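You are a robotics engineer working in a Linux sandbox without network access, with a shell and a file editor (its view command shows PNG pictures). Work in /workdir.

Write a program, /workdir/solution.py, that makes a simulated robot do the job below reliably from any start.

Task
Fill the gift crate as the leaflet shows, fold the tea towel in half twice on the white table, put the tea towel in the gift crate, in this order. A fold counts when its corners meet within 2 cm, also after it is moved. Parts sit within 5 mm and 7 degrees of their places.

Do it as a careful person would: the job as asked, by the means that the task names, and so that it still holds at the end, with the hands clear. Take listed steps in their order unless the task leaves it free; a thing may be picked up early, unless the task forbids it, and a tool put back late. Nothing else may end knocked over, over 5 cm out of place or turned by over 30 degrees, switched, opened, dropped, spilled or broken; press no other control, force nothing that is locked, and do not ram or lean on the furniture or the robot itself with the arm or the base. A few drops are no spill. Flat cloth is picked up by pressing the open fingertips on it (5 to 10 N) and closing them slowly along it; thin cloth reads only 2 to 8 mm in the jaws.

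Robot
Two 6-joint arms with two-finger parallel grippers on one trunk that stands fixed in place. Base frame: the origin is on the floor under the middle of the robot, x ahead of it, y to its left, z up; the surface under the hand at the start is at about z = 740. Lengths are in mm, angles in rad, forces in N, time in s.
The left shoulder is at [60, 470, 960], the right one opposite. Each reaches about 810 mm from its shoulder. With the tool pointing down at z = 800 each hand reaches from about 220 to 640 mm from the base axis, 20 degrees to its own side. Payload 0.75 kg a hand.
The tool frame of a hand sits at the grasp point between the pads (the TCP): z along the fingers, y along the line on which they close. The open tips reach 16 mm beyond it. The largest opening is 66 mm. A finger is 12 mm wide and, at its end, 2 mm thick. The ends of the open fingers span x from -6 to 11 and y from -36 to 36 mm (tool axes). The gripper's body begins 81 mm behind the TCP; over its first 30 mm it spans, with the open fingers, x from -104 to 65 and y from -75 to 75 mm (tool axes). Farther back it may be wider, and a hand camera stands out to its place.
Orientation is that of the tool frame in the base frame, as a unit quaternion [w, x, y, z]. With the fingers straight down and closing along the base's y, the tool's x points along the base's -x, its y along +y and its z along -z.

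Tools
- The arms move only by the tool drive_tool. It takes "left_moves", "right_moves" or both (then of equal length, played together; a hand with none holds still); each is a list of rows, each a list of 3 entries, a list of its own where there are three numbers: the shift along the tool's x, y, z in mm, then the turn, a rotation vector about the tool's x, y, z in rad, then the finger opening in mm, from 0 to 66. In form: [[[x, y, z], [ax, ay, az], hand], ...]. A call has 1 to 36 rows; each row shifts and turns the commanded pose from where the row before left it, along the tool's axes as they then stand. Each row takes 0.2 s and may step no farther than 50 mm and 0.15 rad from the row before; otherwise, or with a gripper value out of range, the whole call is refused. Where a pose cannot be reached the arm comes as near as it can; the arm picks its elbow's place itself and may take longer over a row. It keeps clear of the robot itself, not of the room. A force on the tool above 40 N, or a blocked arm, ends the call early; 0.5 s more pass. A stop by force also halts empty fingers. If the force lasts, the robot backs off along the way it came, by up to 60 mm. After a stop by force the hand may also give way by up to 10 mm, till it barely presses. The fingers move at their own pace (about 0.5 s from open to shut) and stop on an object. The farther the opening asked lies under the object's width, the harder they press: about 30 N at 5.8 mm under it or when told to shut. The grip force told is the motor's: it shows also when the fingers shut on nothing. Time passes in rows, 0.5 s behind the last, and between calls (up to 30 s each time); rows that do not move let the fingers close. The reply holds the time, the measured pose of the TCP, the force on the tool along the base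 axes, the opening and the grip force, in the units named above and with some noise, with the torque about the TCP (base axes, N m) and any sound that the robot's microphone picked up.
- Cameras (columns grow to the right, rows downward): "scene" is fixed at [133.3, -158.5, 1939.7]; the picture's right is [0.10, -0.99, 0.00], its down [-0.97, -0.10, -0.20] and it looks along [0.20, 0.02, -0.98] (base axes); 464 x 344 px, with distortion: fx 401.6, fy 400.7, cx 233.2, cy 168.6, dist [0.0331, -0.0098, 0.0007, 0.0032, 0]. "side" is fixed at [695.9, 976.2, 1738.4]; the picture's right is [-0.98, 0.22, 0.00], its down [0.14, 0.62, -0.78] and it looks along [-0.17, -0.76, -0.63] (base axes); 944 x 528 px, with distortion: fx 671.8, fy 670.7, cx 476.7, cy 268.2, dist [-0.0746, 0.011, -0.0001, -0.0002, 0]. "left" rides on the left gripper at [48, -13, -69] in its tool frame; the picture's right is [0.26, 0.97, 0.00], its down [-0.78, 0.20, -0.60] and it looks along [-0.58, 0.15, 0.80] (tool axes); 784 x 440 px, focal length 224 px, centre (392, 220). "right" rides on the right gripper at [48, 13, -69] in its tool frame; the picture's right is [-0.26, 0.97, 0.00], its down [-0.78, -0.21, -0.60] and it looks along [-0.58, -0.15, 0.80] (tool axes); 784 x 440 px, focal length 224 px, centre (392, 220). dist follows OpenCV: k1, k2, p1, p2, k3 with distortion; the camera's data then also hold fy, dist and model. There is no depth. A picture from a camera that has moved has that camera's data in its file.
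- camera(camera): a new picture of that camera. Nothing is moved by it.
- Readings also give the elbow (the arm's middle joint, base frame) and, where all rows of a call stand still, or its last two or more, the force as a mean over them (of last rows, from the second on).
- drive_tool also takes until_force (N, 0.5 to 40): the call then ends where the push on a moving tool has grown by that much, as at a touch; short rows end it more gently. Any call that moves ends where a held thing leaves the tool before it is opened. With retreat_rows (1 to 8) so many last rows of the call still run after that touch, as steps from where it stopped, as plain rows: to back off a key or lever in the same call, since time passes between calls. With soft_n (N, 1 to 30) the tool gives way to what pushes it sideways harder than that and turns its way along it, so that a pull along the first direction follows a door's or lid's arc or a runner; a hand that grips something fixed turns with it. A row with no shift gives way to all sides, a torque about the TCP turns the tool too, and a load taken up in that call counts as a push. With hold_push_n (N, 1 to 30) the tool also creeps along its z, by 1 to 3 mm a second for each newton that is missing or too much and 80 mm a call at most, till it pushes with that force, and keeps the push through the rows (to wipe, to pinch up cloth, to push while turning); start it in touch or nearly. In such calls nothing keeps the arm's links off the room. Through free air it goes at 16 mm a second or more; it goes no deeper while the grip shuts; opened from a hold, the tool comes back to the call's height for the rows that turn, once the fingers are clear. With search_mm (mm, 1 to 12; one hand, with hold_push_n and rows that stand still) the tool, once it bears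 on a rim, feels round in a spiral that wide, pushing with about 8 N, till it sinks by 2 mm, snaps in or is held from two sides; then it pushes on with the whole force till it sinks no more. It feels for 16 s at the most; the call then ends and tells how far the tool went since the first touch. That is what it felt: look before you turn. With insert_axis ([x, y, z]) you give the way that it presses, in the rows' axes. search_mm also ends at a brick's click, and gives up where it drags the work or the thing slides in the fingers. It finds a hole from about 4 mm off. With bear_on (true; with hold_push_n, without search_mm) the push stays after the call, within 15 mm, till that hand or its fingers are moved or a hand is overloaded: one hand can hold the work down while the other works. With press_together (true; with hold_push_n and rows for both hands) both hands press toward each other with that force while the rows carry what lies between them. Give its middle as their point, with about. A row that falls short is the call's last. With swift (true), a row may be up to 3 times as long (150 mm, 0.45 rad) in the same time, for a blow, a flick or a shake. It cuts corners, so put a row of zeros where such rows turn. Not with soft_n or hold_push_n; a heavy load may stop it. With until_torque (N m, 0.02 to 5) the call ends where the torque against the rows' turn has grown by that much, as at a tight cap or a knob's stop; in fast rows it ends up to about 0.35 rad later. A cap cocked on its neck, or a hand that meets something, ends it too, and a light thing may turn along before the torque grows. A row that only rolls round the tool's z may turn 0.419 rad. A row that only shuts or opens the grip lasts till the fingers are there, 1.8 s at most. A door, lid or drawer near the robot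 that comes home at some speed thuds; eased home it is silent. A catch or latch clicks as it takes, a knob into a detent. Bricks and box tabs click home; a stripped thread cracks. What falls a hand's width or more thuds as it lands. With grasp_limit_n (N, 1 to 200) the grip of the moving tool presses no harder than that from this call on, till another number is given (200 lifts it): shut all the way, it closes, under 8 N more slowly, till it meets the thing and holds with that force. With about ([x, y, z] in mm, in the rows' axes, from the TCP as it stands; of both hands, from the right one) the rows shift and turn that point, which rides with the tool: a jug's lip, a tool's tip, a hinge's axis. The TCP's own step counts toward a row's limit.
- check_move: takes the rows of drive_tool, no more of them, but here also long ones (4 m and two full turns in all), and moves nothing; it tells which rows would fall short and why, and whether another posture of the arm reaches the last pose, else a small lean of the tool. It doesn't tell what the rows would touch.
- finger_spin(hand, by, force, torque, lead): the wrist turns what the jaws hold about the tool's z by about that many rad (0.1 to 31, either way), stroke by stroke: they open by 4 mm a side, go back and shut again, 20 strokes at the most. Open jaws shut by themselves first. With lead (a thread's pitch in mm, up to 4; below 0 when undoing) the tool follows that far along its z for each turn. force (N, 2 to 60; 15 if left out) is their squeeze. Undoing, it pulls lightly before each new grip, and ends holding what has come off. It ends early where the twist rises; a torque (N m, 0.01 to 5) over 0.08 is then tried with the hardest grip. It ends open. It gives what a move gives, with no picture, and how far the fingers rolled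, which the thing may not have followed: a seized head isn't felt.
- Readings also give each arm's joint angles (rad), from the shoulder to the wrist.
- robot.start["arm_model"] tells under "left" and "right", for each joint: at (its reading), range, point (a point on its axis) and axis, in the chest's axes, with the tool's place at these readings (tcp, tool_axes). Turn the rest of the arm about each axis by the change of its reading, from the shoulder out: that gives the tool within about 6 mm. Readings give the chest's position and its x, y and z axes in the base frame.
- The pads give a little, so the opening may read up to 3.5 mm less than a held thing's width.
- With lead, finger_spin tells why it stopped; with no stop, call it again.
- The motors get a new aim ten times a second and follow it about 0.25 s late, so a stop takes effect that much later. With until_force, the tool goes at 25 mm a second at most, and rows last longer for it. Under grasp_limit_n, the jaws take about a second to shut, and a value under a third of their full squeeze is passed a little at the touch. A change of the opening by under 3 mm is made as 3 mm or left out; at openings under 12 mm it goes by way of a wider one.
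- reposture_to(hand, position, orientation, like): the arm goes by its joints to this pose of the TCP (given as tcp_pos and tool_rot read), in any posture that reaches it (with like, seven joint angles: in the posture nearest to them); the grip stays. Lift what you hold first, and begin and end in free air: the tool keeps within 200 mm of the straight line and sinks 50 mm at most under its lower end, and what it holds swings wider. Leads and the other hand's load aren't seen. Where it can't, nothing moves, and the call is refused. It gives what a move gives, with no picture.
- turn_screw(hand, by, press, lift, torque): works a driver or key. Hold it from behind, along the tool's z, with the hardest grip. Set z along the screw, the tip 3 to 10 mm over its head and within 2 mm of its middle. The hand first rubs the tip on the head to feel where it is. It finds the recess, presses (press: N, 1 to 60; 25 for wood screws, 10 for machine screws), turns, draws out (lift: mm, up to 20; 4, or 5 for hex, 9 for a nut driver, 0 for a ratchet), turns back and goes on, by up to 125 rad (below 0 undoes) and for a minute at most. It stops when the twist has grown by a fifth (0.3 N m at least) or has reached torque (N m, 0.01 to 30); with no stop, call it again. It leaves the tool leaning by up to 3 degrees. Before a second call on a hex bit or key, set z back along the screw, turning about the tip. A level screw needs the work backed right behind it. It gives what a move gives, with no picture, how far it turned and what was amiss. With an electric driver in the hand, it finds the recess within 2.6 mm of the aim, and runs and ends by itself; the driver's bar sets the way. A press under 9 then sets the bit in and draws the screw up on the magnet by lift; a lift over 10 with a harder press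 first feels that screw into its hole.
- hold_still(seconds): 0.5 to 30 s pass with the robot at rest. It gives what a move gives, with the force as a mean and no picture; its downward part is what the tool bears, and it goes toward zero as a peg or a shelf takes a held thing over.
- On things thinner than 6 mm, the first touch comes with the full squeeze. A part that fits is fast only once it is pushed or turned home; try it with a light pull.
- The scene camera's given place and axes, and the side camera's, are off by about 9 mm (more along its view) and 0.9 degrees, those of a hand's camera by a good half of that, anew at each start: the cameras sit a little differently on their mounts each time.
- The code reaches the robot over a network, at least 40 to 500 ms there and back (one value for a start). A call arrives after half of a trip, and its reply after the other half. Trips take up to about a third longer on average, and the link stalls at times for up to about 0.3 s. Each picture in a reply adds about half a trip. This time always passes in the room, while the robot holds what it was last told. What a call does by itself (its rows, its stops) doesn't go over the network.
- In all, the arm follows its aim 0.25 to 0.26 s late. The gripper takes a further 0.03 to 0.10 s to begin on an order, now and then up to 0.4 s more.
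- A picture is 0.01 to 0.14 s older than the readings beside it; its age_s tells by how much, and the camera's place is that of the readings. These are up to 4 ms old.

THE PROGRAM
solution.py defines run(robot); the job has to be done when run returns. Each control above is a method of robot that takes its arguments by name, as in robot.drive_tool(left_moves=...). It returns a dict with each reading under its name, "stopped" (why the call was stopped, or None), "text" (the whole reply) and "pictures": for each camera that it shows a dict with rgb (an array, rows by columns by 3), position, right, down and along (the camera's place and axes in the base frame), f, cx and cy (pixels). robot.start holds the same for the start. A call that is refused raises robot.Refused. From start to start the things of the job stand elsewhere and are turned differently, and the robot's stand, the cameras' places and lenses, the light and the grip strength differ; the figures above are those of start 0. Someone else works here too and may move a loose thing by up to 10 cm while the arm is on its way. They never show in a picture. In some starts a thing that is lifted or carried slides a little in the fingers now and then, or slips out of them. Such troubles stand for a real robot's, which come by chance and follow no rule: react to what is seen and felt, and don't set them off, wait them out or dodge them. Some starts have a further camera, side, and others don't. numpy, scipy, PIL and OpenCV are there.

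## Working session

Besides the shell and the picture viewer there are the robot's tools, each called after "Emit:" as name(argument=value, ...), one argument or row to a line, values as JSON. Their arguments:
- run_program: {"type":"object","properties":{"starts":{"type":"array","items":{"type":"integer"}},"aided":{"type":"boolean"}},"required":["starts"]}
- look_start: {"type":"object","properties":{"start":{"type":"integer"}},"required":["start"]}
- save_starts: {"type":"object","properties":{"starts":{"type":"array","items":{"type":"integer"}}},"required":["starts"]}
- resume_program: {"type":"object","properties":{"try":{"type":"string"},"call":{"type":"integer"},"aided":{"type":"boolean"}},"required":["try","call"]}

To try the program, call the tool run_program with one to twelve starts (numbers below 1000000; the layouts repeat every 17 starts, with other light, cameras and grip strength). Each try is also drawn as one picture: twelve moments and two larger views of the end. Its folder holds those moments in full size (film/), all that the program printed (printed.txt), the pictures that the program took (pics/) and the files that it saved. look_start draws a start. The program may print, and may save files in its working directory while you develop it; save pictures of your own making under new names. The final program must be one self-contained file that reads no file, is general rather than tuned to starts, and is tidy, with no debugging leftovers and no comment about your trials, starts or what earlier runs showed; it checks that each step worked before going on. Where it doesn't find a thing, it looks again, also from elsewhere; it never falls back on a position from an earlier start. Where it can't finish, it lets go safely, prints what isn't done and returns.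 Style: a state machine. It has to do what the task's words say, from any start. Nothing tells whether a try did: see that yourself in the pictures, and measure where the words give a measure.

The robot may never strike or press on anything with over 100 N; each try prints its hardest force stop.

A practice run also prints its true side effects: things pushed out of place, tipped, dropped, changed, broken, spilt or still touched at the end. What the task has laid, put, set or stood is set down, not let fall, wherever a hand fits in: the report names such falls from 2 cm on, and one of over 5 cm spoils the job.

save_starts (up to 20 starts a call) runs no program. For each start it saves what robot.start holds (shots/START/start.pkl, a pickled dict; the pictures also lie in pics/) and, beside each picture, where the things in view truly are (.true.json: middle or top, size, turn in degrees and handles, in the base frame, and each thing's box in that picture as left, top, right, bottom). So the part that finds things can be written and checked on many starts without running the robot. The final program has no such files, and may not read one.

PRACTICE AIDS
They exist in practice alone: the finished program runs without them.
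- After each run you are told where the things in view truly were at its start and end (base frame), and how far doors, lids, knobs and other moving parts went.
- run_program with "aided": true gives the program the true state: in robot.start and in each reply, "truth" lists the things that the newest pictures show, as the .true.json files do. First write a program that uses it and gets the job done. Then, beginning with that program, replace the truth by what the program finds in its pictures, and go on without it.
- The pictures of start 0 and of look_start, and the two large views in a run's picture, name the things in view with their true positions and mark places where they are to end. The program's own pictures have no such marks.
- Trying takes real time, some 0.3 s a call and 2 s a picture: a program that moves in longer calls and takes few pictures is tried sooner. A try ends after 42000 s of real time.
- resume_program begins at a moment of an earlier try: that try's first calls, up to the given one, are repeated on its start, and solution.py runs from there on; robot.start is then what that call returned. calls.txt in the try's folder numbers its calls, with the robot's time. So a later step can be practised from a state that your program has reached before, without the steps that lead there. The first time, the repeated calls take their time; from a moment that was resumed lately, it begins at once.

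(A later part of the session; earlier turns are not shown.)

```bash
cd /workdir; sed -n 481,972p src/i_towel.py
```

```text
        for attempt in range(4):
            points = self.patch(bench.peek(arm, middle - 30 * EX, 330, lean=0.05))
            middle = points.mean(0)
            bench.heap = []
            if abs(apply(inv(bench.crate), middle)[:2]).max() < Crate.INNER:
                self.unstow(arm, middle, attempt)
            else:
                room = at_floor(bench.free_space(bench.things()), points)
                end = points[np.argmax(np.linalg.norm(points - middle, axis=1) + 3 * np.minimum(room, 25)
                                       - 0.3 * np.linalg.norm(points - arm.shoulder, axis=1))]
                inward = unit(points[np.linalg.norm(points - end, axis=1) < 50].mean(0) - end)
                self.pinch({arm: Pinch(at_height(end, TABLE) + (26 + 8 * attempt) * inward, range(6), 40 + 8 * attempt)},
                           4 + 2 * attempt)
                if self.yaws:
                    self.draw([at_height(middle, TABLE + 220)], step=35)
            if self.yaws:
                return State.TAKE_DIAGONAL
        raise Trouble("the fingers do not catch it")

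    def unstow(self, arm, middle, attempt):
        """Lift the towel straight out of the crate."""
        bench = self.bench
        for part in bench.parts:
            part.checked = False
        middle = (middle + apply(bench.crate, COMPARTMENT)) / 2
        self.pinch({arm: Pinch(at_height(middle, TABLE + Crate.FLOOR + 4), range(6), 44 + 6 * attempt)}, 6 + 2 * attempt)
        if self.yaws:
            self.draw([at_height(middle, TABLE + 340)], [vec(380, middle[1] + 70, TABLE + 520)], step=16)

    def take_diagonal(self):
        """Let the towel hang from one hand and take its lowest corner with the other, until they hold a diagonal."""
        bench = self.bench
        (holder,) = self.yaws
        taker, x, y = bench.other(holder), 360 - self.site[0], 50 - self.site[1]
        height, self.swaps = DIAGONAL + 80, self.swaps + 1
        for yaw in (1, 2.3, -0.3, 1.7, 0.4, 1) * (self.swaps < 6):
            self.yaws[holder] = -holder.outward * yaw
            self.draw([self.site + (x, y, height)], step=35, rest=3)
            caught = self.catch(holder, taker)
            if caught:
                break
            height = max(height - 130 * (caught is None), 330)
        else:
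            raise Trouble("the fingers do not catch it")
        self.draw(self.abreast(x, y, 330, min(norm(tips(holder) - tips(taker)) - 25, DIAGONAL - 95)), step=35)
        self.span = self.stretch(DIAGONAL - 55) - 15
        if self.span > TOWEL_LENGTH - 30 and (taker is self.right or self.swaps > 1):
            return State.TAKE_EDGE
        return self.pass_to(taker, x, y, 280)

    def let_down(self, y, hanging):
        """Let the end of the towel down in front of the table."""
        gap_x = max(-110, 180 - self.site[0])
        for x, z, step, rest in ((0, 45, 32, 0), (gap_x, 40, 14, 4), (gap_x, -45, 20, 0)):
            left, right = self.abreast(x, y, hanging + z)
            left[0] = max(left[0], 180 + 90 * ramp(left[1], 300, 400))  # clear of its own shoulder
            self.draw([left, right], step=step, rest=rest)

    def lay(self, y, hanging):
        """Draw the towel over the table's edge, so that its end trails flat. Gives a view from above."""
        far = self.farthest(0.8 * hanging, y)
        height = hanging * (math.sqrt(0.02 + 1.35 * (1 - far / hanging)) - 0.14)
        self.let_down(y, hanging)
        self.draw(self.abreast(20, y, height), self.abreast(far, y, height), step=22)
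        for _ in range(3):
            view = self.bench.look()
            lack = self.site[0] - np.percentile(self.patch(view)[:, 0], 0.2)
            dbg('  laid', far, height, lack)  # DEV
            if lack < 20 or height > hanging - 70:
                break
            height += min(lack, 45)
            self.draw(self.abreast(far, y, height), step=15)
        return view

    def find_end(self, view):
        """Find the corners of the end that trails over the table. Tells whether they lie flat."""
        x = np.percentile(self.patch(view)[:, 0], 3)
        seen = [self.corner_in(view, corner) for corner in edge(vec(x, *self.site[1:]), TOWEL_WIDTH)]
        (left, left_clear), (right, right_clear) = seen
        if left_clear and not right_clear:
            right = Corner(left.tip + TOWEL_WIDTH * toward(heading(left.inward) - math.pi / 4), EX)
        elif right_clear and not left_clear:
            left = Corner(right.tip + TOWEL_WIDTH * toward(heading(right.inward) + math.pi / 4), EX)
        self.corners = squared(left, right)
        return lie_flat(self.corners)

    def take_edge(self):
        """Held along its diagonal, the towel trails its other two corners over the table. Pinch the right one."""
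        y = self.span / 2 - 130
        points = self.patch(self.lay(y, TOWEL_WIDTH * TOWEL_LENGTH / DIAGONAL))
        inward = unit((1, 0.4, 0))
        peak = Corner(points[(points @ inward).argmin()], inward)
        self.draw([vec(tips(self.left)[0], self.site[1] + 175, TABLE + 45), tips(self.right)])
        self.release(self.left)
        for extra in (0, 6, 12):
            peak = self.find_corner(self.left, Corner(peak.tip, inward), 60)
            yaws = heading(peak.inward) + vec(-135, -45, 45, 135) * DEG
            self.pinch({self.left: Pinch(peak.tip + (33 + extra) * peak.inward, yaws, 34 + extra)})
            if self.left in self.yaws:
                break
        else:
            raise Trouble("the fingers do not catch it")
        self.yaws = {self.left: max(-1.6, self.yaws[self.left] - 0.8), self.right: 0.9}
        self.draw([at_height(tips(arm), TABLE + 200) for arm in self.bench.arms], self.abreast(100, 0, TOWEL_LENGTH - 10, 205))
        self.span = self.stretch(TOWEL_WIDTH - 30) - 10
        return State.SPREAD if self.span > TOWEL_WIDTH - 85 else self.hang_again()

    def hang_again(self):
        """The towel is twisted or held by a long edge: let it hang from the left hand's corner alone."""
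        self.hangs += 1
        if self.hangs > 3:
            raise Trouble("it does not lie flat")
        self.draw(self.abreast(80, 0, TOWEL_LENGTH - 20), step=35)
        self.swaps, self.flips, self.pinches = 0, 0, {}
        return self.pass_to(self.left, 80, 0, 330)

    def pass_to(self, keeper, x, y, height):
        """Raise the hand that keeps the towel, and let the other one go."""
        other, slope = self.bench.other(keeper), self.span / 2.2 * unit((0, 1, keeper.outward))
        self.draw([self.site + (x, y, height) + side * slope for side in (1, -1)], step=35)
        self.release(other)
        self.bench.withdraw(other, vec(0, 120 * other.outward, 40), 40)
        return State.TAKE_DIAGONAL

    def spread(self):
        """Lay the towel's lower end down. Unless all four corners are fit for the fold, take it by that end next."""
        if self.find_end(self.lay(0, TOWEL_LENGTH - 45)) and self.pinches:
            return State.FIRST_FOLD
        left, right = (corner.tip for corner in self.corners)
        self.flips += 1
        if self.flips > 3 or abs(norm(left - right) - TOWEL_WIDTH + 30) > 70 or (left + right)[0] / 2 > self.site[0] + 120:
            return self.hang_again()
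        far = self.farthest(240, 0)
        self.draw(self.abreast(far, 0, 70), self.abreast(far - 35, 0, 22))
        self.release(*self.bench.arms)
        return State.TAKE_END

    def take_corners(self, corners, pinches):
        """Pinch the two corners of an edge, with a wider bite where that fails, and note how they are held."""
        for extra in (0, 3, 6):
            todo = {}
            for arm, corner, pinch in zip(self.bench.arms, corners, pinches):
                if arm not in self.yaws:
                    self.pinches[arm] = widened(pinch, extra)
                    todo[arm] = at_corner(self.find_corner(arm, corner, 60) if extra else corner, self.pinches[arm])
            self.pinch(todo)
            for arm in todo.keys() & self.yaws.keys():
                self.pinches[arm] = self.pinches[arm]._replace(yaws=self.pinches[arm].yaws + (self.yaws[arm] - todo[arm].yaws))
            if len(self.yaws) == 2:
                self.span = norm(tips(self.left) - tips(self.right))
                return
        raise Trouble("the fingers do not catch it")

    def meeting(self, corners, short=0.0):
        """The pinches that put the held corners on these, or `short` of them."""
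        shift = short * unit(corners[0].inward + corners[1].inward)
        return {arm: at_corner(corner._replace(tip=corner.tip + shift), self.pinches[arm])
                for arm, corner in zip(self.bench.arms, corners)}

    def take_end(self):
        """Pinch the near corners, placed by their checks, and lift the towel by them."""
        views, corners = zip(*map(self.view_corner, self.bench.arms, self.corners))
        corners, options = squared(*corners), []
        for begins in itertools.product((6, 24), (12, 30)):
            doubts, found = zip(*(checked_corner(*each, 2, 7) for each in zip(views, corners, end_stripes(begins))))
            options.append((np.mean(doubts), vec(*begins), found, doubts))
        doubt, self.stripes, found, doubts = cheapest(options)
        dbg('  checks', self.stripes, vec(*doubts), sorted(round(o[0], 2) for o in options)[1], *[(a.tip - b.tip)[:2].round() for a, b in zip(found, corners)], 'true', *[(min(own(), key=lambda c: norm(c - f.tip)) - f.tip).round() for f in found])  # DEV
        flat = lie_flat(corners) and max(doubts) < 0.3 + 0.1 * self.flips
        return self.lift_end(squared(*found) if flat else corners, flat)

    def lift_end(self, corners, flat):
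        self.take_corners(corners, FLAT_PINCHES)
        if not flat:
            self.pinches = {}
        self.draw(self.abreast(90, 0, 250), self.abreast(80, 0, TOWEL_LENGTH), step=32)
        return State.SPREAD

    def follow_corners(self, patterns=(None, None)):
        """Look with both hands at the corners that lie under them. Gives how far the left one has moved."""
        before, found = self.corners, []
        for arm, corner, stripes in zip(self.bench.arms, before, patterns):
            view = self.bench.look(arm)
            close, clear = self.corner_in(view, corner, 22)
            doubt, checked = (1, None) if stripes is None else checked_corner(view, corner, stripes, 2, 16)
            if checked: dbg('  checks', arm.side, doubt, 'true', (min(own(), key=lambda c: norm(c - checked.tip)) - checked.tip).round())  # DEV
            found.append(checked if doubt < 0.3 else close if clear else corner)
        self.corners = squared(*found)
        return self.corners[0].tip - before[0].tip

    def measure_fold(self, size):
        """See from above that the folded towel has its size, and where it lies."""
        self.bench.park()
        middle, sides, angle = cv2.minAreaRect(self.patch(self.bench.look())[:, :2].astype(np.float32))
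        dbg('FOLDED', np.round(sorted(sides)), *own(), stack())  # DEV
        if abs(np.subtract(sorted(sides), size) - 5).max() > 28:
            raise Trouble("the fold is not even")
        yaw = heading(self.place[:3, 0])
        self.place = level((*middle, TABLE), yaw + wrap(angle * DEG - yaw, math.pi / 2))

    def over(self, short, height):
        """Where the hands are on their way to the corners that lie."""
        return [pinch.point + height * UP for pinch in self.meeting(self.corners, short).values()]

    def first_fold(self):
        behind = (tips(self.left) - self.over(0, 0)[0])[0]
        self.draw(self.over(min(behind, 165), 125), self.over(60, 55), step=18)
        self.hover(self.aim(self.meeting(self.corners, 18)), 32)
        self.follow_corners(end_stripes(self.stripes + (0, STRIPE)))
        # The cloth gathers between the hands. Some of that is of use on the right, where the second fold evens it out.
        left, right = self.corners
        pinches = self.meeting([left._replace(tip=left.tip + 7 * unit(left.tip - right.tip)), right], -1)
        self.unpinch(pinches, dangling=True)
        dbg('F1 unpinched', stack())  # DEV
        self.pat({arm: [pinch.point + along * pinch.away for along in (5, 15, 25, 35)] for arm, pinch in pinches.items()})
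        return State.CHECK_FIRST

    def check_first(self):
        """See that both corners lie flat on those below them. If not, lift them again."""
        bench, tops, even = self.bench, [], True
        for arm, corner, stripes in zip(bench.arms, self.corners, end_stripes(self.stripes)):
            bench.make_way(bench.other(arm), pose(corner.tip + 100 * UP), 450)
            view = self.look_down(arm, corner)
            doubt, top = checked_corner(view, corner, stripes, 6, 18)
            outline, _ = self.corner_in(view, corner, 40, 4)
            off = top.tip - corner.tip - 2 * arm.outward * EY
            dbg('CHECK1', arm.side, doubt, off[:2].round(), (outline.tip - corner.tip)[:2].round(), stack())  # DEV
            even &= doubt < 0.27 and norm(off) < 13 + self.refolds and norm(outline.tip - corner.tip) < 18 + self.refolds
            tops.append(top if doubt < 0.27 else corner._replace(tip=corner.tip + 12 * corner.inward))
        even |= lenient(self)  # DEV
        if even:
            self.place = self.placed(TOWEL_LENGTH / 2)
            self.measure_fold((TOWEL_LENGTH / 2, TOWEL_WIDTH))
            return State.TURN_TOWEL
        self.refolds, self.flips = self.refolds + 1, 0
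        if self.refolds > 3:
            raise Trouble("the corners do not meet")
        return self.lift_end(squared(*tops), False)

    def placed(self, depth):
        """The pose of the towel's middle, with x pointing from its corners to the last fold."""
        left, right = self.corners
        ahead = unit(left.inward + right.inward)
        return level((left.tip + right.tip + depth * ahead) / 2, heading(ahead))

    def find_edge(self, middle, width, facing):
        return squared(*(self.find_corner(arm, corner, 70) for arm, corner in zip(self.bench.arms, edge(middle, width, facing))))

    def turn_towel(self):
        """Give the folded towel a quarter turn on the table, so that its loose corners lie on the left."""
        pivot, middle = self.site + 130 * EX, vec(max(self.site[0] - 5, 278) + TOWEL_WIDTH / 2, self.site[1] - 40, TABLE)
        places = [self.place, level(pivot, -0.4), level(pivot, -1.1)]
        for _ in range(3):
            self.shove([*places, level(middle, -1.63)], [vec(-70, 90, 4), vec(70, -90, 4)])
            self.corners = self.find_edge(middle - TOWEL_WIDTH / 2 * EX, TOWEL_LENGTH / 2, 1)
            places = [self.placed(TOWEL_WIDTH) @ level((0, 0, 0), -math.pi / 2)]
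            if min(corner.tip[0] for corner in self.corners) > 255 and abs(heading(places[0][:3, 1])) < 0.25:
                break
        self.peels = 0
        return State.PEEL_CORNERS

    def corner_frame(self, facing):
        """A level frame at the left corner, with x pointing along the towel and away from the robot."""
        left, right = self.corners
        return level(left.tip, heading(facing * (left.inward + right.inward)))

    def peel_corners(self):
        """Lift both layers of the near edge, bring the left hand before the gap, and see that the table is bare there."""
        bench, left, right, frame = self.bench, self.left, self.right, self.corner_frame(1)
        ahead, out = frame[:3, 0], frame[:3, 1]
        if self.peels > 3:
            raise Trouble("the fingers do not catch both layers")
        pinch = at_corner(self.corners[0], widened(PEEL_PINCH, 2 * self.peels))
        self.peels += 1
        bench.move(bench.aside(left))
        note(self, frame, 'FLAT', cams=[None])  # DEV
        self.pinch({right: pinch}, lift=15 * ahead + 30 * UP)
        if self.yaws:
            self.play(Path(right).line(tips_at(pinch.point + 30 * ahead + 55 * UP, downward(self.yaws[right], 0.5)), 12))
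            beside = self.wedged(frame, (44, 20, 6), OPEN, -0.5)
            bench.go(left, shifted(beside, 30 * UP + 40 * out), OPEN)
            self.play(Path(left).line(shifted(beside, 4 * UP), 16).by(-10 * out, 5))
            bench.settle(left, tries=1)
            covered = bench.on_towel(bench.look(left), apply(frame, floor_plan((4, -30), (22, -10), 2.0, 2))).mean()
            note(self, frame, 'LIFTED', covered, cams=[None])  # DEV
            if covered < 0.4:
                return State.CLAMP_CORNERS
            self.drop_edge(frame)
        return self.peel_again()

    def drop_edge(self, frame):
        """Let the right hand lay the edge that it has peeled up back in its place."""
        arm, ahead = self.right, frame[:3, 0]
        low = shifted(arm.goal, -25 * ahead + (TABLE + 31 - apply(arm.goal, NIP)[2]) * UP)
        self.play(Path(arm).line(shifted(low, 5 * ahead + 16 * UP), 8).line(low, 8))
        self.yaws = {}
        self.play(Path(arm).open(18).wait(2).by(-20 * low[:3, 2] - 6 * frame[:3, 1], 7).by(-70 * low[:3, 2], 25))

    def withdraw_left(self):
        """Draw the left hand's fingers out sideways, from between the layers or from under them. The upper one opens."""
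        arm = self.left
        out, opening = -unit(at_height(arm.goal[:3, 2], 0)), max(arm.opening, 14)
        self.yaws.pop(arm, None)
        path = Path(arm).open(opening).line(shifted(arm.goal, max(opening - arm.width, 4) / 2 * UP), rows=2)
        path.line(reachable(arm, path.end, 38 * out), 6)
        self.play(path.line(reachable(arm, path.end, 40 * out + 50 * UP), 20))

    def peel_again(self):
        if tips(self.left)[2] < TABLE + 80:
            self.withdraw_left()
            self.bench.move(self.bench.aside(self.left))
        self.corners = squared(*(self.find_corner(self.right, corner, 70) for corner in self.corners))
        return State.PEEL_CORNERS

    def corners_clamped(self, frame):
        """Whether the right hand's camera shows cloth sticking out of the left hand's fingers."""
        view, grid = self.bench.peek(self.right, frame[:3, 3] + 20 * UP, 200, lean=0.5), floor_plan((-70, 0), (10, 70), 1.0, 0)
        jaws = self.left.pose @ pose(TIP, SIDEWAYS.T)
        points = grid[self.bench.on_towel(view, apply(jaws, grid))]
        if len(points) > 9: dbg('  clamp', len(points), -np.percentile(points[:, 0], 1), -np.percentile(points[:, 1], 99), 'true', *[tuple((-c).round()) for c in apply(inv(jaws), own() + (3, -2, 0)) if norm(c) < 100])  # DEV
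        return len(points) >= 60

    def clamp_corners(self):
        """Take the two loose corners by their faces, so that they cannot shift, and then pinch the fold."""
        left, right, frame = self.left, self.right, self.corner_frame(1)
        self.play(Path(left).line(self.wedged(frame, (44, CLAMP[1], 7), OPEN, -0.5), 10).by(5 * UP))
        self.drop_edge(frame)
        note(self, frame, 'DROPPED', cams=[left])  # DEV
        path = Path(left).line(self.wedged(frame, CLAMP + 12 * UP, OPEN), 7)
        for opening in (52, 40, 30, 21, 13, 0):
            path.open(opening).add(self.wedged(frame, CLAMP + 12 * UP, opening))
        self.play(path.wait(1))
        note(self, frame, 'CLAMPED', cams=[left])  # DEV
        if left.width < CLOTH or not self.corners_clamped(frame):
            return self.peel_again()
        self.yaws[left] = 0.0
        self.take_corners([None, self.find_corner(right, self.corners[1], 60)], [None, SPINE_PINCH])
        self.span = (tips(left) - tips(right)) @ frame[:3, 1]
        note(self, frame, 'SPINE', self.span, cams=[None])  # DEV
        return State.SECOND_FOLD

    def far_corners(self):
        view = self.bench.look()
        middle = vec(np.percentile(self.patch(view)[:, 0], 99), (tips(self.left) + tips(self.right))[1] / 2, TABLE)
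        return squared(*(self.corner_in(view, corner, 50)[0] for corner in edge(middle, TOWEL_LENGTH / 2, -1)))

    def turn_over(self, facing, bite, *stops, step=12.0):
        """Carry the held edge through stops: how far short of the corners, how high, and how far the left hand has rolled."""
        left, right, frame = self.left, self.right, self.corner_frame(facing)
        paths, y = [Path(left), Path(right)], CLAMPED[1] - (facing < 0) * 2
        for short, height, roll in stops:
            T = self.wedged(frame, ((CLAMPED[0] + short) * facing, y, height), 0, roll)
            point = apply(frame, ((bite + short) * facing, y - self.span, height))
            offers = {left: [(left.strain(T), T)], right: self.hold_poses(right, point, self.yaws[right], paths[1].end, 0.3)}
            glide(paths, self.choose(offers, [path.end for path in paths], 4), step)
        self.play(*paths)
        return frame

    def set_edge(self, bite):
        frame = self.turn_over(-1, bite, (0, 17, math.pi), step=7)
        self.bench.settle(*self.bench.arms, tries=1)
        note(self, frame, 'set', cams=[None])  # DEV
        return frame

    def second_fold(self):
        """Draw the towel nearer, which shows how much of it the right hand has taken in, and fold it away from the robot."""
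        bench, right = self.bench, self.right
        frame = self.turn_over(1, SPINE_PINCH.point[0], (-15, 45, 0.25), (max(-42, 248 - self.corners[0].tip[0]), 112, 0.9))
        note(self, frame, 'RAISED', cams=[self.left])  # DEV
        self.corners = self.far_corners()
        dbg('F2 dist', [round(norm((c.tip - tips(a))[:2])) for a, c in zip(self.bench.arms, self.corners)])  # DEV
        bite = np.clip(252 - norm((self.corners[1].tip - tips(right))[:2]), 22, 55)
        frame = self.turn_over(-1, bite, (115, 108, 1.7), (52, 62, 2.5), (16, 28, 3.0))
        self.follow_corners()
        note(self, frame, 'HOVER', cams=[None])  # DEV
        frame = self.set_edge(bite)
        if norm(self.follow_corners()) > 4:  # the lower half may slide ahead as the upper one comes down
            with contextlib.suppress(Trouble):
                frame = self.set_edge(bite)
                self.follow_corners()
        note(self, frame, 'SET', self.corners[0].tip - frame[:3, 3], cams=[None])  # DEV
        # The right hand pushes the roll in its fingers over, and pats it flat while the left one still holds the corners.
        ahead, (loose, spine) = frame[:3, 0], self.corners
        self.yaws.pop(right)
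        self.play(Path(right).by(-4 * UP).open(30).by(10 * ahead, 7).by(18 * ahead + 14 * UP, 9).by(55 * UP, 20))
        self.pat({right: [spine.tip + along * ahead + 25 * spine.inward for along in range(-60, -10, 12)]})
        self.withdraw_left()
        note(self, frame, 'LEFT OFF', cams=[self.left])  # DEV
        self.place = self.placed(TOWEL_WIDTH / 2)
        second_pat(self, frame)  # DEV
        return State.CHECK_SECOND

    def check_stack(self, arm, height):
        """See that the top one of the folded towel's four corners lies flat and leaves little of the others to be seen."""
        corner = Corner(apply(self.place, (-TOWEL_WIDTH / 4, -TOWEL_LENGTH / 4, 0)), self.place[:3, :3] @ unit((1, 1, 0)))
        view = self.look_down(arm, corner)
        outline = self.corner_in(view, corner, 45, height - 4)[0]._replace(inward=corner.inward)
        doubt, top = checked_corner(view, outline._replace(tip=outline.tip + 10 * corner.inward), self.stripes + STRIPE, height, 18)
        dbg('CHECK2', doubt, 'top', apply(inv(self.place), top.tip)[:2].round(), 'outline', apply(inv(self.place), outline.tip)[:2].round(), round(outline.blunt), 'ref', apply(inv(self.place), self.corners[0].tip)[:2].round(), 'true', *layers(self.place), stack())  # DEV
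        self.uneven = doubt > 0.22 or norm(top.tip - outline.tip) > 15
        if lenient(self, self.uneven): return  # DEV
        if self.uneven and self.restarts < RESTARTS:
            self.restarts += 1
            raise Trouble("the corners do not meet")

    def check_second(self):
        self.measure_fold((TOWEL_WIDTH / 2, TOWEL_LENGTH / 2))
        self.check_stack(self.left, 12)
        return State.TAKE_FOLDED

    def entry(self):
        """The way into the crate, and the towel's length along it if it is to fit."""
        crate = self.bench.crate
        turn = max(QUARTERS, key=lambda turn: -(crate @ turn)[1, 0])
        return (crate @ turn)[:3, 0], (TOWEL_LENGTH if abs(turn[0, 0]) > 0.5 else TOWEL_WIDTH) / 2

    def take_folded(self):
        """Take all four layers at the middle of the folded edge that is to go first."""
        bench, arm = self.bench, self.right
        bench.follow_crate()
        place, (way, length) = self.place, self.entry()
        self.leading, skew = (place[:3, 1], 0.3) if length > TOWEL_WIDTH / 2 else (place[:3, 0], 0)
        turn = wrap(heading(way) - heading(self.leading))
        if abs(turn) > 0.5:  # towed round such a bend, the layers would shift
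            self.place = level(place[:3, 3], heading(place[:3, 0]) + turn)
            self.shove([place, self.place], [vec(-42, -72, 8), vec(42, 72, 8)])
            return State.CHECK_SECOND
        brink = place[:3, 3] + length / 2 * self.leading
        points = bench.towel_points(bench.peek(arm, brink, 200, lean=0.2), near(pose(brink), 60), 1.0, TABLE + 5) - brink
        beyond = points[abs(points @ np.cross(UP, self.leading)) < 25] @ self.leading
        if len(beyond) < 300 or beyond.max() > 45:
            raise Trouble("it is not where it was")
        brink += np.percentile(beyond, 99) * self.leading
        dbg('  brink', brink.round(), np.percentile(beyond, 99))  # DEV
        away = rot(skew * UP) @ self.leading
        self.pinch({arm: Pinch(brink - FOURFOLD_BITE * self.leading, [heading(away) + math.pi / 2], 64, away, 3.0)})
        if not self.yaws:
            raise Trouble("the fingers do not catch it")
        return State.STOW

    def stow(self):
        """Tow the towel over the table and the crate's rim, so that its layers stay on each other."""
        bench, arm = self.bench, self.right
        way, length = self.entry()
        over_jars = way @ bench.crate[:3, 1] < -0.5
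        middle = apply(bench.crate, COMPARTMENT + 14 * over_jars * EX)
        height, bar = (Crate.RIM + 23 * over_jars + length / 6) * UP, 0.65 * (length - FOURFOLD_BITE)
        skew, lean = self.yaws[arm] - heading(self.leading), math.acos(-arm.goal[2, 2])

        # The towel follows the hand like a trailer, whose axle is to come in line before the crate.
        ends = [at_height(tips(arm), TABLE) - bar * self.leading, middle - 180 * way]
        axle = CubicHermiteSpline([0, 1], ends, norm(ends[1] - ends[0]) * np.array([self.leading, way]))
        for share in (0.15, 0.4, 0.7, 1):
            ahead = unit(axle(share, 1))
            self.yaws[arm] = heading(ahead) + skew
            self.draw([axle(share) + bar * ahead + min(1, 0.6 + share) * height], step=14, steady=lean)
            bench.look(arm); dbg('TOW', stack())  # DEV
        end = middle + (length / 2 - FOURFOLD_BITE + 6) * way
        self.draw([end - 14 * way + height], step=12, steady=lean)
        bench.look(arm); dbg('IN', *apply(inv(bench.crate), own()).round(), stack())  # DEV
        self.unpinch({arm: Pinch(end + (Crate.FLOOR + 4) * UP, [self.yaws[arm]], 40, way)})
        dbg('STOWED', *apply(inv(bench.crate), own()).round(), stack())  # DEV
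        self.place = level(middle, heading(self.place[:3, 0]) + heading(way) - heading(self.leading))
        return State.CHECK_STOWED

    def check_stowed(self):
        """See that the towel lies in its compartment, with its corners still together."""
        bench = self.bench
        bench.park()
        points = apply(inv(bench.crate), bench.towel_points(bench.look(), z=TABLE + 20))
        dbg('stowed', len(points), np.percentile(points, (1, 99), axis=0)[:, :2].round().tolist())  # DEV
        if len(points) < 300 or np.mean(abs(points[:, :2]).max(1) > Crate.INNER + 10) > 0.03:
            raise Trouble("it does not lie within the crate")
        self.check_stack(self.right, 18)
        again(self)  # DEV
        self.stowed = True
        return State.NEXT_PART

    def rescue_towel(self):
        """Put down what the hands still hold, and begin anew."""
        if tips(self.left)[2] < TABLE + 130 and self.left.goal[2, 2] > -0.8:
            self.withdraw_left()
        self.yaws = {arm: yaw for arm, yaw in self.yaws.items() if arm.width > CLOTH}
        for arm in self.bench.arms:
            if arm not in self.yaws:
                self.release(arm)
                self.bench.move(self.bench.aside(arm))
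        if self.yaws:
            apart = 140 if len(self.yaws) > 1 else 1
            self.draw(*(self.abreast(x, -30, z, apart)[:len(self.yaws)] for x, z in ((170, 400), (150, 250), (40, 45))))
            self.release(*self.yaws)
        return State.LIFT_TOWEL
```

```bash
cd /workdir; cat src/g_bench.py src/f_plan.py
```

```text
# --------------------------------------------------------------------------
# The bench: what stands where, and moving and looking among it
# --------------------------------------------------------------------------

WORK_AREA, CELL = ((190, -680), (810, 520)), 3.0
FLOOR = floor_plan(*WORK_AREA, CELL, TABLE)


def near(T, reach):
    return T[:2, 3] - reach, T[:2, 3] + reach


def at_floor(grid, points):
    """The values under points of a grid that is laid out like FLOOR."""
    return sample(grid, (np.asarray(points) - FLOOR[0, 0])[:, 1::-1] / CELL)


def standing(T, z=TABLE):
    return level(at_height(T[:3, 3], z), heading(T[:3, 0]))


def table_edges(view):
    """Where the white table ends toward the robot, and on the left."""
    light = np.nan_to_num(view.read(view.shades.min(-1), FLOOR), nan=-3)
    x, y = FLOOR[:, 0, 0], FLOOR[0, :, 1]
    along_x = np.percentile(light[:, abs(y) < 330], 70, axis=1)
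    along_y = np.percentile(light[abs(x - 460) < 150], 70, axis=0)
    rise, fall = (ndimage.gaussian_filter1d(np.exp(profile), 2, order=1) for profile in (along_x, along_y))
    return x[(rise * (x < 340)).argmax()], y[(fall * (y > 250)).argmin()]


class Bench(Rig):
    def __init__(self, robot):
        super().__init__(robot)
        self.parts = leaflet_parts()
        self.marks = {}  # model: landmark, for the things that stand still
        self.fixtures = {}  # model: pose, for the holder, the leaflet and the block
        self.heap = []  # the room that the crumpled towel takes up, as an obstacle
        self.edges = None  # the table's near x and its left y

    @property
    def crate(self):
        return self.marks[CRATE].pose

    def other(self, arm):
        return self.left if arm is self.right else self.right

    def nearest(self, point):
        return self.left if point[1] > 0 else self.right

    def resting(self, model, T):
        """The pose near T in which a thing stands or lies on the table or the crate's floor; T if it leans on something."""
        middle = model.middle
        ground = TABLE + Crate.FLOOR * (abs(apply(inv(self.crate) @ T, middle)[:2]).max() < Crate.INNER)
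        flat = level(at_height(apply(T, middle), ground), heading(T[:3, 2]) + math.pi / 2) @ model.lying
        for still in (standing(T, ground), flat):
            if still[:3, 2] @ T[:3, 2] > 0.98 and norm(apply(still, middle) - apply(T, middle)) < 7:
                return still
        return T

    def forget(self, part):
        """The part, with its stand, no longer serves as a landmark."""
        self.marks = {model: mark for model, mark in self.marks.items() if part.model not in model.members}

    def load(self, arm):
        return next((part for part in self.parts if part.arm is arm), None)

    def things(self, without=None):
        """The rigid things on the table, each with its pose."""
        found = list(self.fixtures.items())
        parts = [part for part in self.parts if part is not without]
        found += [(part.model, part.pose) for part in parts if part.pose is not None and not part.packed]
        if CRATE in self.marks:
            found += [(CRATE, self.crate)] + [(part.model, self.crate @ part.home) for part in parts if part.packed]
        return found

    def obstacles(self, without=None):
        return [(ROOM, pose(-5 * UP))] + self.things(without)

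    def surroundings(self, arm):
        """All that an arm has to pass: the obstacles, the towel, and the other arm with its load."""
        other = self.other(arm)
        found, load = self.obstacles() + [(hand(round(other.width)), other.pose)], self.load(other)
        found += [(Solid(other.parts()[-2]), pose())] + self.heap
        return found + ([] if load is None else [(load.model, other.pose @ load.in_hand)])

    def free_space(self, things):
        """For each point of FLOOR, how far it is from these things and from the table's edges."""
        free = ((FLOOR[..., 0] > self.edges[0]) & (FLOOR[..., 1] < self.edges[1])).astype(np.uint8)
        for solid, T in things:
            cells = (apply(T, solid.points) - FLOOR[0, 0])[:, 1::-1] / CELL
            cv2.fillConvexPoly(free, cv2.convexHull(cells.round().astype(np.int32)), 0)
        return ndimage.distance_transform_edt(free) * CELL

    def way(self, arm, T, opening=None):
        return route(arm, T, arm.opening if opening is None else opening, self.load(arm), self.surroundings(arm))

    def go(self, arm, T, opening=None):
        self.move(self.way(arm, T, opening))

    def aside(self, arm):
        """The way to a place where the arm covers nothing; with a load it stays over the table."""
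        place = (280, 690 * arm.outward, 990) if self.load(arm) is None else (360, 435 * arm.outward - 135, 920)
        return self.way(arm, pose(place, downward(0.3 * arm.outward)))

    def park(self):
        self.move(*map(self.aside, self.arms))

    def make_way(self, arm, T, reach):
        if norm(arm.pose[:3, 3] - T[:3, 3]) < reach:
            self.move(self.aside(arm))

    def squeeze(self, arm, opening):
        self.move(Path(arm).open(opening).wait(1))

    def withdraw(self, arm, d, step=12.0):
        """Go straight by d, as far as that is in reach."""
        self.move(Path(arm).line(reachable(arm, arm.goal, d), step))

    def peek(self, arm, point, distance, yaw=0.0, lean=0.25):
        self.go(arm, gaze(arm, point, distance, yaw, lean), OPEN)
        return self.look(arm)

    def mark(self, model, view, fit):
        self.marks[model] = self.survey.landmark(fit.pose)
        self.sighted(view, self.marks[model], fit)

    def recognise(self, view, model, shift=4.0, turn=0.015):
        """Look for a standing thing where it was, and learn from it. Tells whether it shows there."""
        pivot = None if view.arm is None else pose(view.arm.pose[:3, 3])
        fit = model.fit(view, self.marks[model].pose, shift, turn, pivot)
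        seen = fit.merit > 0.5 and fit.used.mean() > (0.15 if model is CRATE else 0.5)
        dbg('  rec', view.arm and view.arm.side, model.colour, len(model.parts), fit.count, fit.merit, g6(fit.x)) if fit.count else 0  # DEV
        if seen:
            self.sighted(view, self.marks[model], fit)
        return seen

    def observe(self, view, first=None):
        """Learn from all the standing things in a view, beginning with one that may be far off."""
        if view.arm is not None and view.arm.width > 50:
            self.seat_camera(view)
        if first is None or self.recognise(view, first, 7.0, 0.035):
            for model in [model for model in self.marks if model is not first]:
                self.recognise(view, model)

    def views(self, last=None):
        """Views to look for a thing in, each with its area: where it was last, then from above, then from all around."""
        if last is not None:
            yield self.peek(self.nearest(last[:3, 3]), at_height(last[:3, 3], TABLE), 330), near(last, 150)
        self.park()
        yield self.look(), WORK_AREA
        spots = [vec(x, y, TABLE) for x in (620, 380) for y in (330, 110, -110, -330, -550)]
        for spot in spots if last is None else sorted(spots, key=lambda spot: norm(spot - last[:3, 3])):
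            seeker = self.nearest(spot)
            self.move(self.aside(self.other(seeker)))
            yield self.peek(seeker, spot, 380), near(pose(spot), 230)

    def search(self, find):
        """The first view that shows a thing, and the fit in it."""
        for view, area in self.views():
            fit = find(view, *area)
            dbg('  search', view.arm and view.arm.side, fit and fit.merit, fit and fit.pose[:3, 3])  # DEV
            if fit is not None:
                return view, fit
        raise Trouble("it is nowhere to be seen")

    def acquire(self, arm, model, find, distance):
        """First sight of a landmark by a hand whose camera may still be off by some degrees."""
        place = self.marks[model].pose
        for yaw, lean in ((0, 0.1), (0.5, 0.3), (-0.5, 0.3)):
            view = self.peek(arm, place[:3, 3], distance, yaw, lean)
            rough = find(view, *near(place, 90))
            guesses = [place]
            if rough is not None:
                turn = wrap(heading(rough.pose[:3, 0]) - heading(place[:3, 0]), math.pi / 2)
                guesses.append(level(rough.pose[:3, 3], heading(place[:3, 0]) + turn))
            fit = max((model.fit(view, guess, shift, 0.05, pose(pivot[:3, 3])) for guess in guesses
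                       for shift, pivot in ((18, arm.pose), (10, guess))), key=lambda fit: fit.merit)
            dbg('  acquire', arm.side, rough and rough.merit, fit.count, fit.merit, g6(fit.x))  # DEV
            if fit.merit > 0.45 and fit.used.mean() > 0.4:
                return view, fit
        raise Trouble("the hand's camera does not show it")

    def locate_crate(self):
        """Find the crate and which way it faces, and calibrate the right arm on it."""
        def weigh(view, fit):
            pivot = None if view.arm is None else pose(view.arm.pose[:3, 3])
            first = fit.pose @ QUARTERS[-round(heading((inv(mark.first) @ fit.pose)[:3, 0]) / (math.pi / 2))]
            fits = [CRATE.fit(view, first @ turn, 2, 0.008, pivot) for turn in QUARTERS]
            best = max(fits, key=lambda fit: fit.merit)
            dbg('  crate', fit.count, [round(f.merit, 2) for f in fits], g6(fit.x))  # DEV
            if best.merit > 0.5:
                self.sighted(view, mark, best)
            merits[:] += [fit.merit for fit in fits]
            mark.turn = QUARTERS[merits.argmax()]
        self.marks.pop(CRATE, None)
        view, fit = self.search(find_crate)
        mark, merits = self.survey.landmark(fit.pose), np.zeros(4)
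        self.marks[CRATE] = mark
        weigh(view, fit)
        weigh(*self.acquire(self.right, CRATE, find_crate, 330))
        for distance, yaw, lean in ((280, 0.7, 0.5), (250, 1.6, 0.1), (250, -0.6, -0.1), (220, -1.5, 0.5)):
            view = self.peek(self.right, self.crate[:3, 3], distance, yaw, lean)
            self.seat_camera(view)
            weigh(view, CRATE.fit(view, self.crate, 7, 0.035, pose(self.right.pose[:3, 3])))

    def follow_crate(self):
        """See from above whether the crate has been moved."""
        self.park()
        view, before = self.masked(self.look()), self.crate
        fit = find_crate(view, *near(before, 130))
        if fit is not None:
            turned = min((fit.pose @ turn for turn in QUARTERS), key=lambda T: norm(gap(before, T)[3:]))
            dbg('  follow', g6(gap(before, turned)))  # DEV
            if norm(gap(before, turned) * (1, 1, 0, 0, 0, 150)) > 8:
                self.mark(CRATE, view, CRATE.fit(view, standing(turned), (4, 4, 1), 0.012))

    def place_of(self, part):
        return self.crate @ part.home if part.packed else part.arm.pose @ part.in_hand

    def masked(self, view, without=None, models=()):
        """The view with the things of some models hidden, and the packed or held parts but one, unless behind a utensil."""
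        def distance(part):
            return norm((self.place_of(part)[:3, 3] - view.eye)[:2])
        view, depth = copy.copy(view), distance(without) + 5 if without and without.name in IN_HOLDER else math.inf
        placed = [apply(T, piece) for model, T in self.things() if model in models for piece in model.parts]
        for part in self.parts:
            if part is not without and (part.packed or part.arm is not None) and distance(part) < depth:
                placed += [apply(self.place_of(part), piece) for piece in part.model.parts]
        view.hidden = view.hidden | view.cover(placed, 1 if models else 3)
        return view

    def towel_pixels(self, view):
        """The largest patches of red checks in a view, as a mask."""
        jars = view.cover([apply(T, model.points) for model, T in self.things() if model in JARS.values()], 3)
        red = (view.shades @ vec(1, -1.8, 0.8) > 0.11) & (view.shades[..., 0] > -1.9) & (view.hidden | jars == 0)
        labels, count = ndimage.label(red, np.ones((3, 3)))
        sizes = np.r_[0, np.bincount(labels.ravel())[1:]]
        return (ndimage.binary_fill_holes((sizes > max(150, sizes.max() / 6))[labels]) > view.hidden).astype(np.uint8)

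    def on_towel(self, view, points):
        return sample(255 * self.towel_pixels(view), view.project(points)) > 127

    def towel_points(self, view, area=WORK_AREA, cell=CELL, z=TABLE + 2):
        """The points of a level grid that the towel covers."""
        plan = floor_plan(*area, cell, z)
        return plan[self.on_towel(view, plan)]

    def look_at_crate(self, arm):
        """A view of the crate, in which it lies exactly where it is thought to stand. Follows it if it has slid."""
        view = self.look(arm)
        bare = self.masked(view)
        fit = CRATE.fit(bare, self.crate, (4, 4, 2), 0.012, pose(arm.pose[:3, 3]))
        dbg('  crate', arm.side, fit.count, fit.merit, g6(fit.x))  # DEV
        if fit.count >= 15 and fit.score > 0.38:
            if arm is self.right and (norm(fit.x[:2]) > 2.5 or abs(fit.x[5]) > 0.012):
                self.mark(CRATE, bare, fit)
            else:
                self.sighted(bare, self.marks[CRATE], fit)
            view.T = bare.T if arm is self.right else self.crate @ inv(fit.pose) @ bare.T
        elif fit.count >= 15 and arm is self.right:
            raise Trouble("the crate is not where it was")
        return view

    def check_load(self, part, *views):
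        """Make sure that the hand still holds the part, and measure how."""
        arm = part.arm
        if not part.grip.fits(arm.width):
            raise Trouble("it is not in the fingers")
        grip = part.grip.tool @ PADS
        slip = gap(PADS, part.in_hand @ grip) * (1, 0, 1, 0, 1, 0)  # it can move only in the plane of the pads
        belief = Belief(arm.pose @ nudged(PADS, slip) @ inv(grip), (2, 0.6, 2), (0.015, 0.05, 0.015), arm.pose @ PADS)
        for view in views or [self.look(arm)]:
            fit = part.model.refit(self.masked(view, part), belief, self.crate if views else None)
            dbg('  load', view.arm.side, part.name, arm.width, fit.count, fit.merit, g6(fit.x), 'err', err(part, fit.pose), rel_err(self, part, fit.pose))  # DEV
            if fit.merit > 0.35 + 0.35 * ramp(norm(fit.x[3:]), 0.06, 0.14):
                belief = fit
        part.in_hand = inv(arm.pose) @ belief.pose


# --------------------------------------------------------------------------
# The parts of the crate as the leaflet shows them, and the ways to hold them
# --------------------------------------------------------------------------

ROUND = [level((0, 0, 0), k * math.pi / 12) for k in range(24)]
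QUARTERS, TWOFOLD = ROUND[::6], ROUND[::12]


class Grip:
    """A tool pose in a part's frame, with the fingertips `depth` beyond a point of the part."""

    def __init__(self, point, yaw, lean, width, cost=0.0, final=True, depth=6.0):
        R = downward(yaw * DEG, lean * DEG)
        self.tool = pose(point - R @ (TIP - depth * UP), R)
        self.width, self.cost, self.final = width, cost, final
        self.wide, self.ajar = min(OPEN, width + 30), width + 7
        self.scrapes = False  # whether the fingertips go down to the table

    def fits(self, width):
        return max(self.width - 4.5, 1.2) < width < self.width + 1.3


def lying_grips(model, points, yaws, width, depth):
    """Grips for a part that lies on its side, at points above the table under its middle."""
    grips = [Grip(point, yaw, lean, width, 2 + abs(lean - 15) / 30, False, depth)
             for point, yaw, lean in itertools.product(points, yaws, (-15, 10, 35, 52))]
    for grip in grips:
        grip.tool, grip.wide, grip.scrapes = inv(model.lying) @ grip.tool, min(OPEN, width + 22), model.high[1] < 15
    return grips


class Part:
    """`home` is its place in the crate, reached from `entry` mm above; `turns` leave it looking the same."""

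    def __init__(self, name, model, home, entry, turns, grips, wobble=0.012):
        self.name, self.model, self.entry, self.turns = name, model, entry, turns
        self.wobble = wobble  # how far it may lean in its place
        self.home = pose(at_height(home, Crate.FLOOR))
        self.grips = [grip for grip in grips if clearance(hand(grip.width + 4), grip.tool, [(model, pose())]) > 0.5]
        self.pose = None  # where it stands, if that is known
        self.last = None  # where it was before it went astray
        self.finds = []  # where it has been found since
        self.arm = self.grip = self.in_hand = None
        self.packed, self.checked, self.retries = False, False, 0


def leaflet_parts():
    """The divider first, then the jars, then the spoon and the dipper."""
    leans = (-15, 0, 15, 25, 35, 45)
    divider = [Grip((x, 0, 31), 0, lean, 6, abs(lean - 10) / 30 - x / 6, depth=4) for lean in leans for x in (0, -30)]
    divider += [Grip((x, 0, 28), 0, lean, 6, abs(x) / 30, final=False) for x, lean in
                [*itertools.product((-55, -70, -85), (35, 45, 55)), (-100, 25), (70, -35), (85, -20), (100, 0)]]
    jar = [Grip((0, 0, z), 0, lean, 44, abs(lean - 10) / 30 + z / 20) for lean in leans[1:] + (55,) for z in (42, 50)]
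    jar += [Grip((0, 0, 50), 0, lean, 44, lean / 10, final=False, depth=4) for lean in (65, 74)]
    shaft = [(47, 45), (47, 55), (47, 65), (49, 75), (53, 55), (53, 65), (55, 82)]
    spoon = [Grip((0, 0, 92), 0, lean, 4, abs(lean - 30) / 20) for lean in leans]
    spoon += [Grip((0, 0, 90), 90, lean, 20, 5 + abs(lean - 25) / 30) for lean in leans]
    spoon += [Grip((0, 0, z), yaw, lean, 7, 1 + abs(yaw - 90) / 60, depth=8) for z, lean in shaft for yaw in range(0, 180, 15)]
    dipper = [Grip((0, 0, 88), 0, lean, 19, abs(lean - 30) / 20) for lean in leans]
    dipper += [Grip((0, 0, z), 0, lean, 7, 1.0, final=False, depth=8) for z, lean in shaft]
    divider += lying_grips(DIVIDER, [(x, 0, 3) for x in (-75, 0, 75)], (0, 180), 42, 2)
    jar += lying_grips(JARS["red"], [(0, 0, 22.5)], (90, -90), 44, 7)
    spoon += lying_grips(SPOON, [(0, y, 3.5) for y in (15, -5, 35)], (90, -90), 7, 2.5)
    dipper += lying_grips(DIPPER, [(0, 5, 6.5), (0, 30, 5)], (90, -90), 7, 4.5)
    return ([Part("divider", DIVIDER, (0, Crate.SLOT), 34, TWOFOLD, divider)]
            + [Part(colour + " jar", JARS[colour], bay, 42, ROUND, jar) for colour, bay in Crate.BAYS.items()]
            + [Part("spoon", SPOON, Crate.SOCKETS["spoon"], 28, TWOFOLD, spoon, 0.04),
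               Part("dipper", DIPPER, Crate.SOCKETS["dipper"], 28, ROUND, dipper, 0.04)])


# --------------------------------------------------------------------------
# Choosing grips and ways that keep clear of everything
# --------------------------------------------------------------------------

# The table, the robot's own stand, the wall and its shelf.
ROOM = Solid(box((100, -1100, 600), (900, 600, TABLE)), box((-200, -800, 600), (160, 800, 852)),
             box((815, -1100, 600), (950, 1100, 1500)), box((470, -1100, 1380), (950, 1100, 1500)))
STAND = Solid(box((-200, -800, 600), (165, 800, 865)))
MEETINGS = [vec(400, 0, 880), vec(360, -50, 880), vec(360, 50, 880)]


def backed(T, distance):
    return shifted(T, -distance * T[:3, 2])


def reachable(arm, T, d):
    """T shifted by d, or by as much of it as is in reach."""
    ends = [shifted(T, share * d) for share in (1, 0.7, 0.4)]
    return next((end for end in ends if arm.strain(end) < math.inf), ends[-1])


def cheapest(options):
    """The option whose first entry, its cost, is least."""
    return min(options, key=lambda option: option[0], default=(math.inf, None))


def access(arm, part, T, grip, opening, obstacles, heap=()):
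    """The cost of the easiest way to reach a part at T with a grip, and the part's pose turned to suit it.

    The hand keeps clear of the obstacles, and if it can, of the heap of cloth.
    """
    options = []
    for turned in (T @ turn for turn in part.turns):
        tool = turned @ grip.tool
        cost = arm.strain(tool)
        if cost < math.inf and apply(tool, hand(opening).points)[:, 2].min() > TABLE - 4 and apply(tool, PALM)[:, 2].min() > TABLE + 7:
            cost += (arm.strain(shifted(tool, (part.entry + 20) * UP)) + arm.strain(backed(tool, 50))) / 3
            options.append((cost + grip.cost, turned))
    best = (math.inf, None)
    for cost, turned in sorted(options, key=lambda option: option[0]):
        if cost >= best[0]:
            break
        tool = turned @ grip.tool
        stages = [(opening, tool), (opening, backed(tool, 25)), (OPEN, backed(tool, 65))]
        stages += [(grip.width, shifted(tool, height * UP)) for height in (0, 20, 40)]
        room = min(clearance(hand(width), place, obstacles, 12) for width, place in stages)
        if room > 1:
            buried = ramp(clearance(hand(opening), tool, heap, 10), 10, -20)
            best = cheapest([best, (cost + 4 * ramp(room, 12, 1) ** 2 + 8 * buried, turned)])
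    return best


def accesses(arm, part, T, obstacles, heap, placing):
    """(cost, grip, turned pose) for each grip with which the part can be picked at T, or placed there."""
    found = [(*access(arm, part, T, grip, grip.ajar if placing else grip.wide, obstacles, heap), grip)
             for grip in part.grips if grip.final or not placing]
    return sorted(((cost, grip, turned) for cost, turned, grip in found if cost < math.inf), key=lambda o: o[0])


def meeting(part, giver, held, taker, grip):
    """The cost of passing the part from the grip `held` to `grip`, its pose for that, and the taker's turn."""
    best = (math.inf, None, None)
    tilts = [(0, pose())] + [(1.5, pose(R=rot(0.8 * np.cross(UP, held.tool[:3, 2]))))] * int(abs(held.tool[2, 2]) < 0.6)
    places = [(cost + giver.strain(T @ held.tool) + giver.strain(backed(T @ held.tool, 50)) / 3, T)
              for cost, tilt in tilts for T in (pose(point) @ turn @ tilt for point in MEETINGS for turn in ROUND)]
    places = [(cost, T) for cost, T in places if cost < 3 and (T @ held.tool)[2, 2] < 0.05]
    for turn in part.turns[::2 if part.turns is ROUND else 1]:
        tool = turn @ grip.tool
        room = min(clearance(hand(grip.wide), backed(tool, coming), [(hand(held.wide), backed(held.tool, leaving))])
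                   for coming, leaving in ((50, 0), (0, 0), (0, 25), (0, 50)))
        if room > 12:
            crowding = 3 * ramp(room, 30, 12) ** 2
            best = cheapest([best] + [(crowding + cost + taker.strain(T @ tool) + taker.strain(backed(T @ tool, 60)) / 3,
                                       T, turn) for cost, T in places if crowding + cost < best[0]])
    return best


def handover(part, giver, picks, taker, placings):
    """The cheapest (cost, pick, placing, meeting pose, turn) that joins a pick with a placing."""
    best = (math.inf, None)
    pairs = sorted(itertools.product(picks, placings), key=lambda pair: pair[0][0] + pair[1][0])
    for pick, placing in pairs:
        if pick[0] + placing[0] + 1.5 >= best[0]:
            break
        if norm(apply(pick[1].tool, TIP) - apply(placing[1].tool, TIP)) > 25:
            cost, T, turn = meeting(part, giver, pick[1], taker, placing[1])
            best = cheapest([best, (cost + pick[0] + placing[0], pick, placing, T, turn)])
    return best


def route(arm, T, opening, load, obstacles):
    """A path to T, lifted as far as is needed to pass the obstacles. `load` is the part in the hand."""
    shape = hand(round(max(arm.width, opening)))

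    def room(tool):
        carried = [(shape, tool)] + ([] if load is None else [(load.model, tool @ load.in_hand)])
        return np.array([min(clearance(*body, [obstacle], 22) for body in carried) for obstacle in obstacles])

    def raised(tool, z):
        inward = unit(at_height(arm.shoulder - tool[:3, 3], 0))
        lifted = [shifted(tool, (z - tool[2, 3]) * (UP + slope * inward)) for slope in (0, 0.4, 1)]
        return next((above for above in lifted if z > tool[2, 3] and arm.strain(above) < math.inf), tool)
    start = arm.goal
    enough, options = np.minimum(room(start), room(T)) - 2, []
    for lift in (0, 25, 50, 85, 130, 200):
        z = min(start[2, 3], T[2, 3]) + lift
        stops = [start, raised(start, z), raised(T, z), T]
        least = np.min([room(tool) for A, B in zip(stops, stops[1:]) for tool in arm.between(A, B, 30)], 0)
        lack = (np.maximum(enough - least, 0) * (1 + 9 * ramp(least, 12, 0))).sum()
        options.append((lack + lift / 12, stops))
        if lack < 2:
            break
    dbg('  route', arm.side, [round(o[0]) for o in options]) if len(options) > 1 else 0  # DEV
    stops, path = cheapest(options)[1], Path(arm).open(opening)
    for A, B in zip(stops, stops[1:]):
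        if A is not B:
            path.swing(B, 100 if load is None else 60)
    return path


def side_look(arm, tool, obstacles):
    """A pose from which the hand's camera sees what lies between the fingertips at `tool` from one side."""
    def cost(T):
        return arm.strain(T) + 20 * ramp(clearance(hand(OPEN), T, obstacles), 25, 5)
    poses = [backed(tool @ pose(TIP, rot(angle * EX)) @ pose(-TIP), 95) for angle in (-0.55, 0.55)]
    least, T = cheapest((cost(T), T) for T in poses)
    return T if least < 12 else None


def overhead(arm, point, height):
    """A pose from which the hand's camera looks straight down on a point, with the fingers out of the way."""
    options, way = [], heading(point - arm.shoulder)
    for yaw, lean in itertools.product(np.arange(-6, 7) * 0.4, np.arange(-0.3, 0.8, 0.1)):
        R = downward(way + yaw, lean, way)
        T = pose(point + height * UP - R @ arm.camera[:3, 3], R)
        options.append((arm.strain(T) + 30 * (R[2, 0] - 0.24) ** 2 + 3 * R[2, 1] ** 2, T))
    cost, T = cheapest(options)
    return T if cost < 9 else gaze(arm, point, height)


def gaze(arm, point, distance, yaw=0.0, lean=0.25):
    """A pose from which the hand's camera sees a point past the fingers; yaw counts from the arm's own way."""
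    options, way = [], heading(point - arm.shoulder)
    for more_lean, less_yaw in itertools.product((0, 0.15, -0.15, 0.3, 0.45, 0.6, 0.75), (1, 0.5, 0)):
        R = downward(way + yaw * less_yaw, lean + more_lean)
        T = pose(point - R @ (vec(48, 0, -69) + distance * unit((-0.2, 0, 1))), R)
        options.append((arm.strain(T) + 3 * abs(more_lean) + 2 * (1 - less_yaw) + 9 * ramp(T[2, 3], 880, 840), T))
    cost, T = cheapest(options)
    return T if cost < 9 or distance > 700 else gaze(arm, point, distance + 60, yaw, lean)
```

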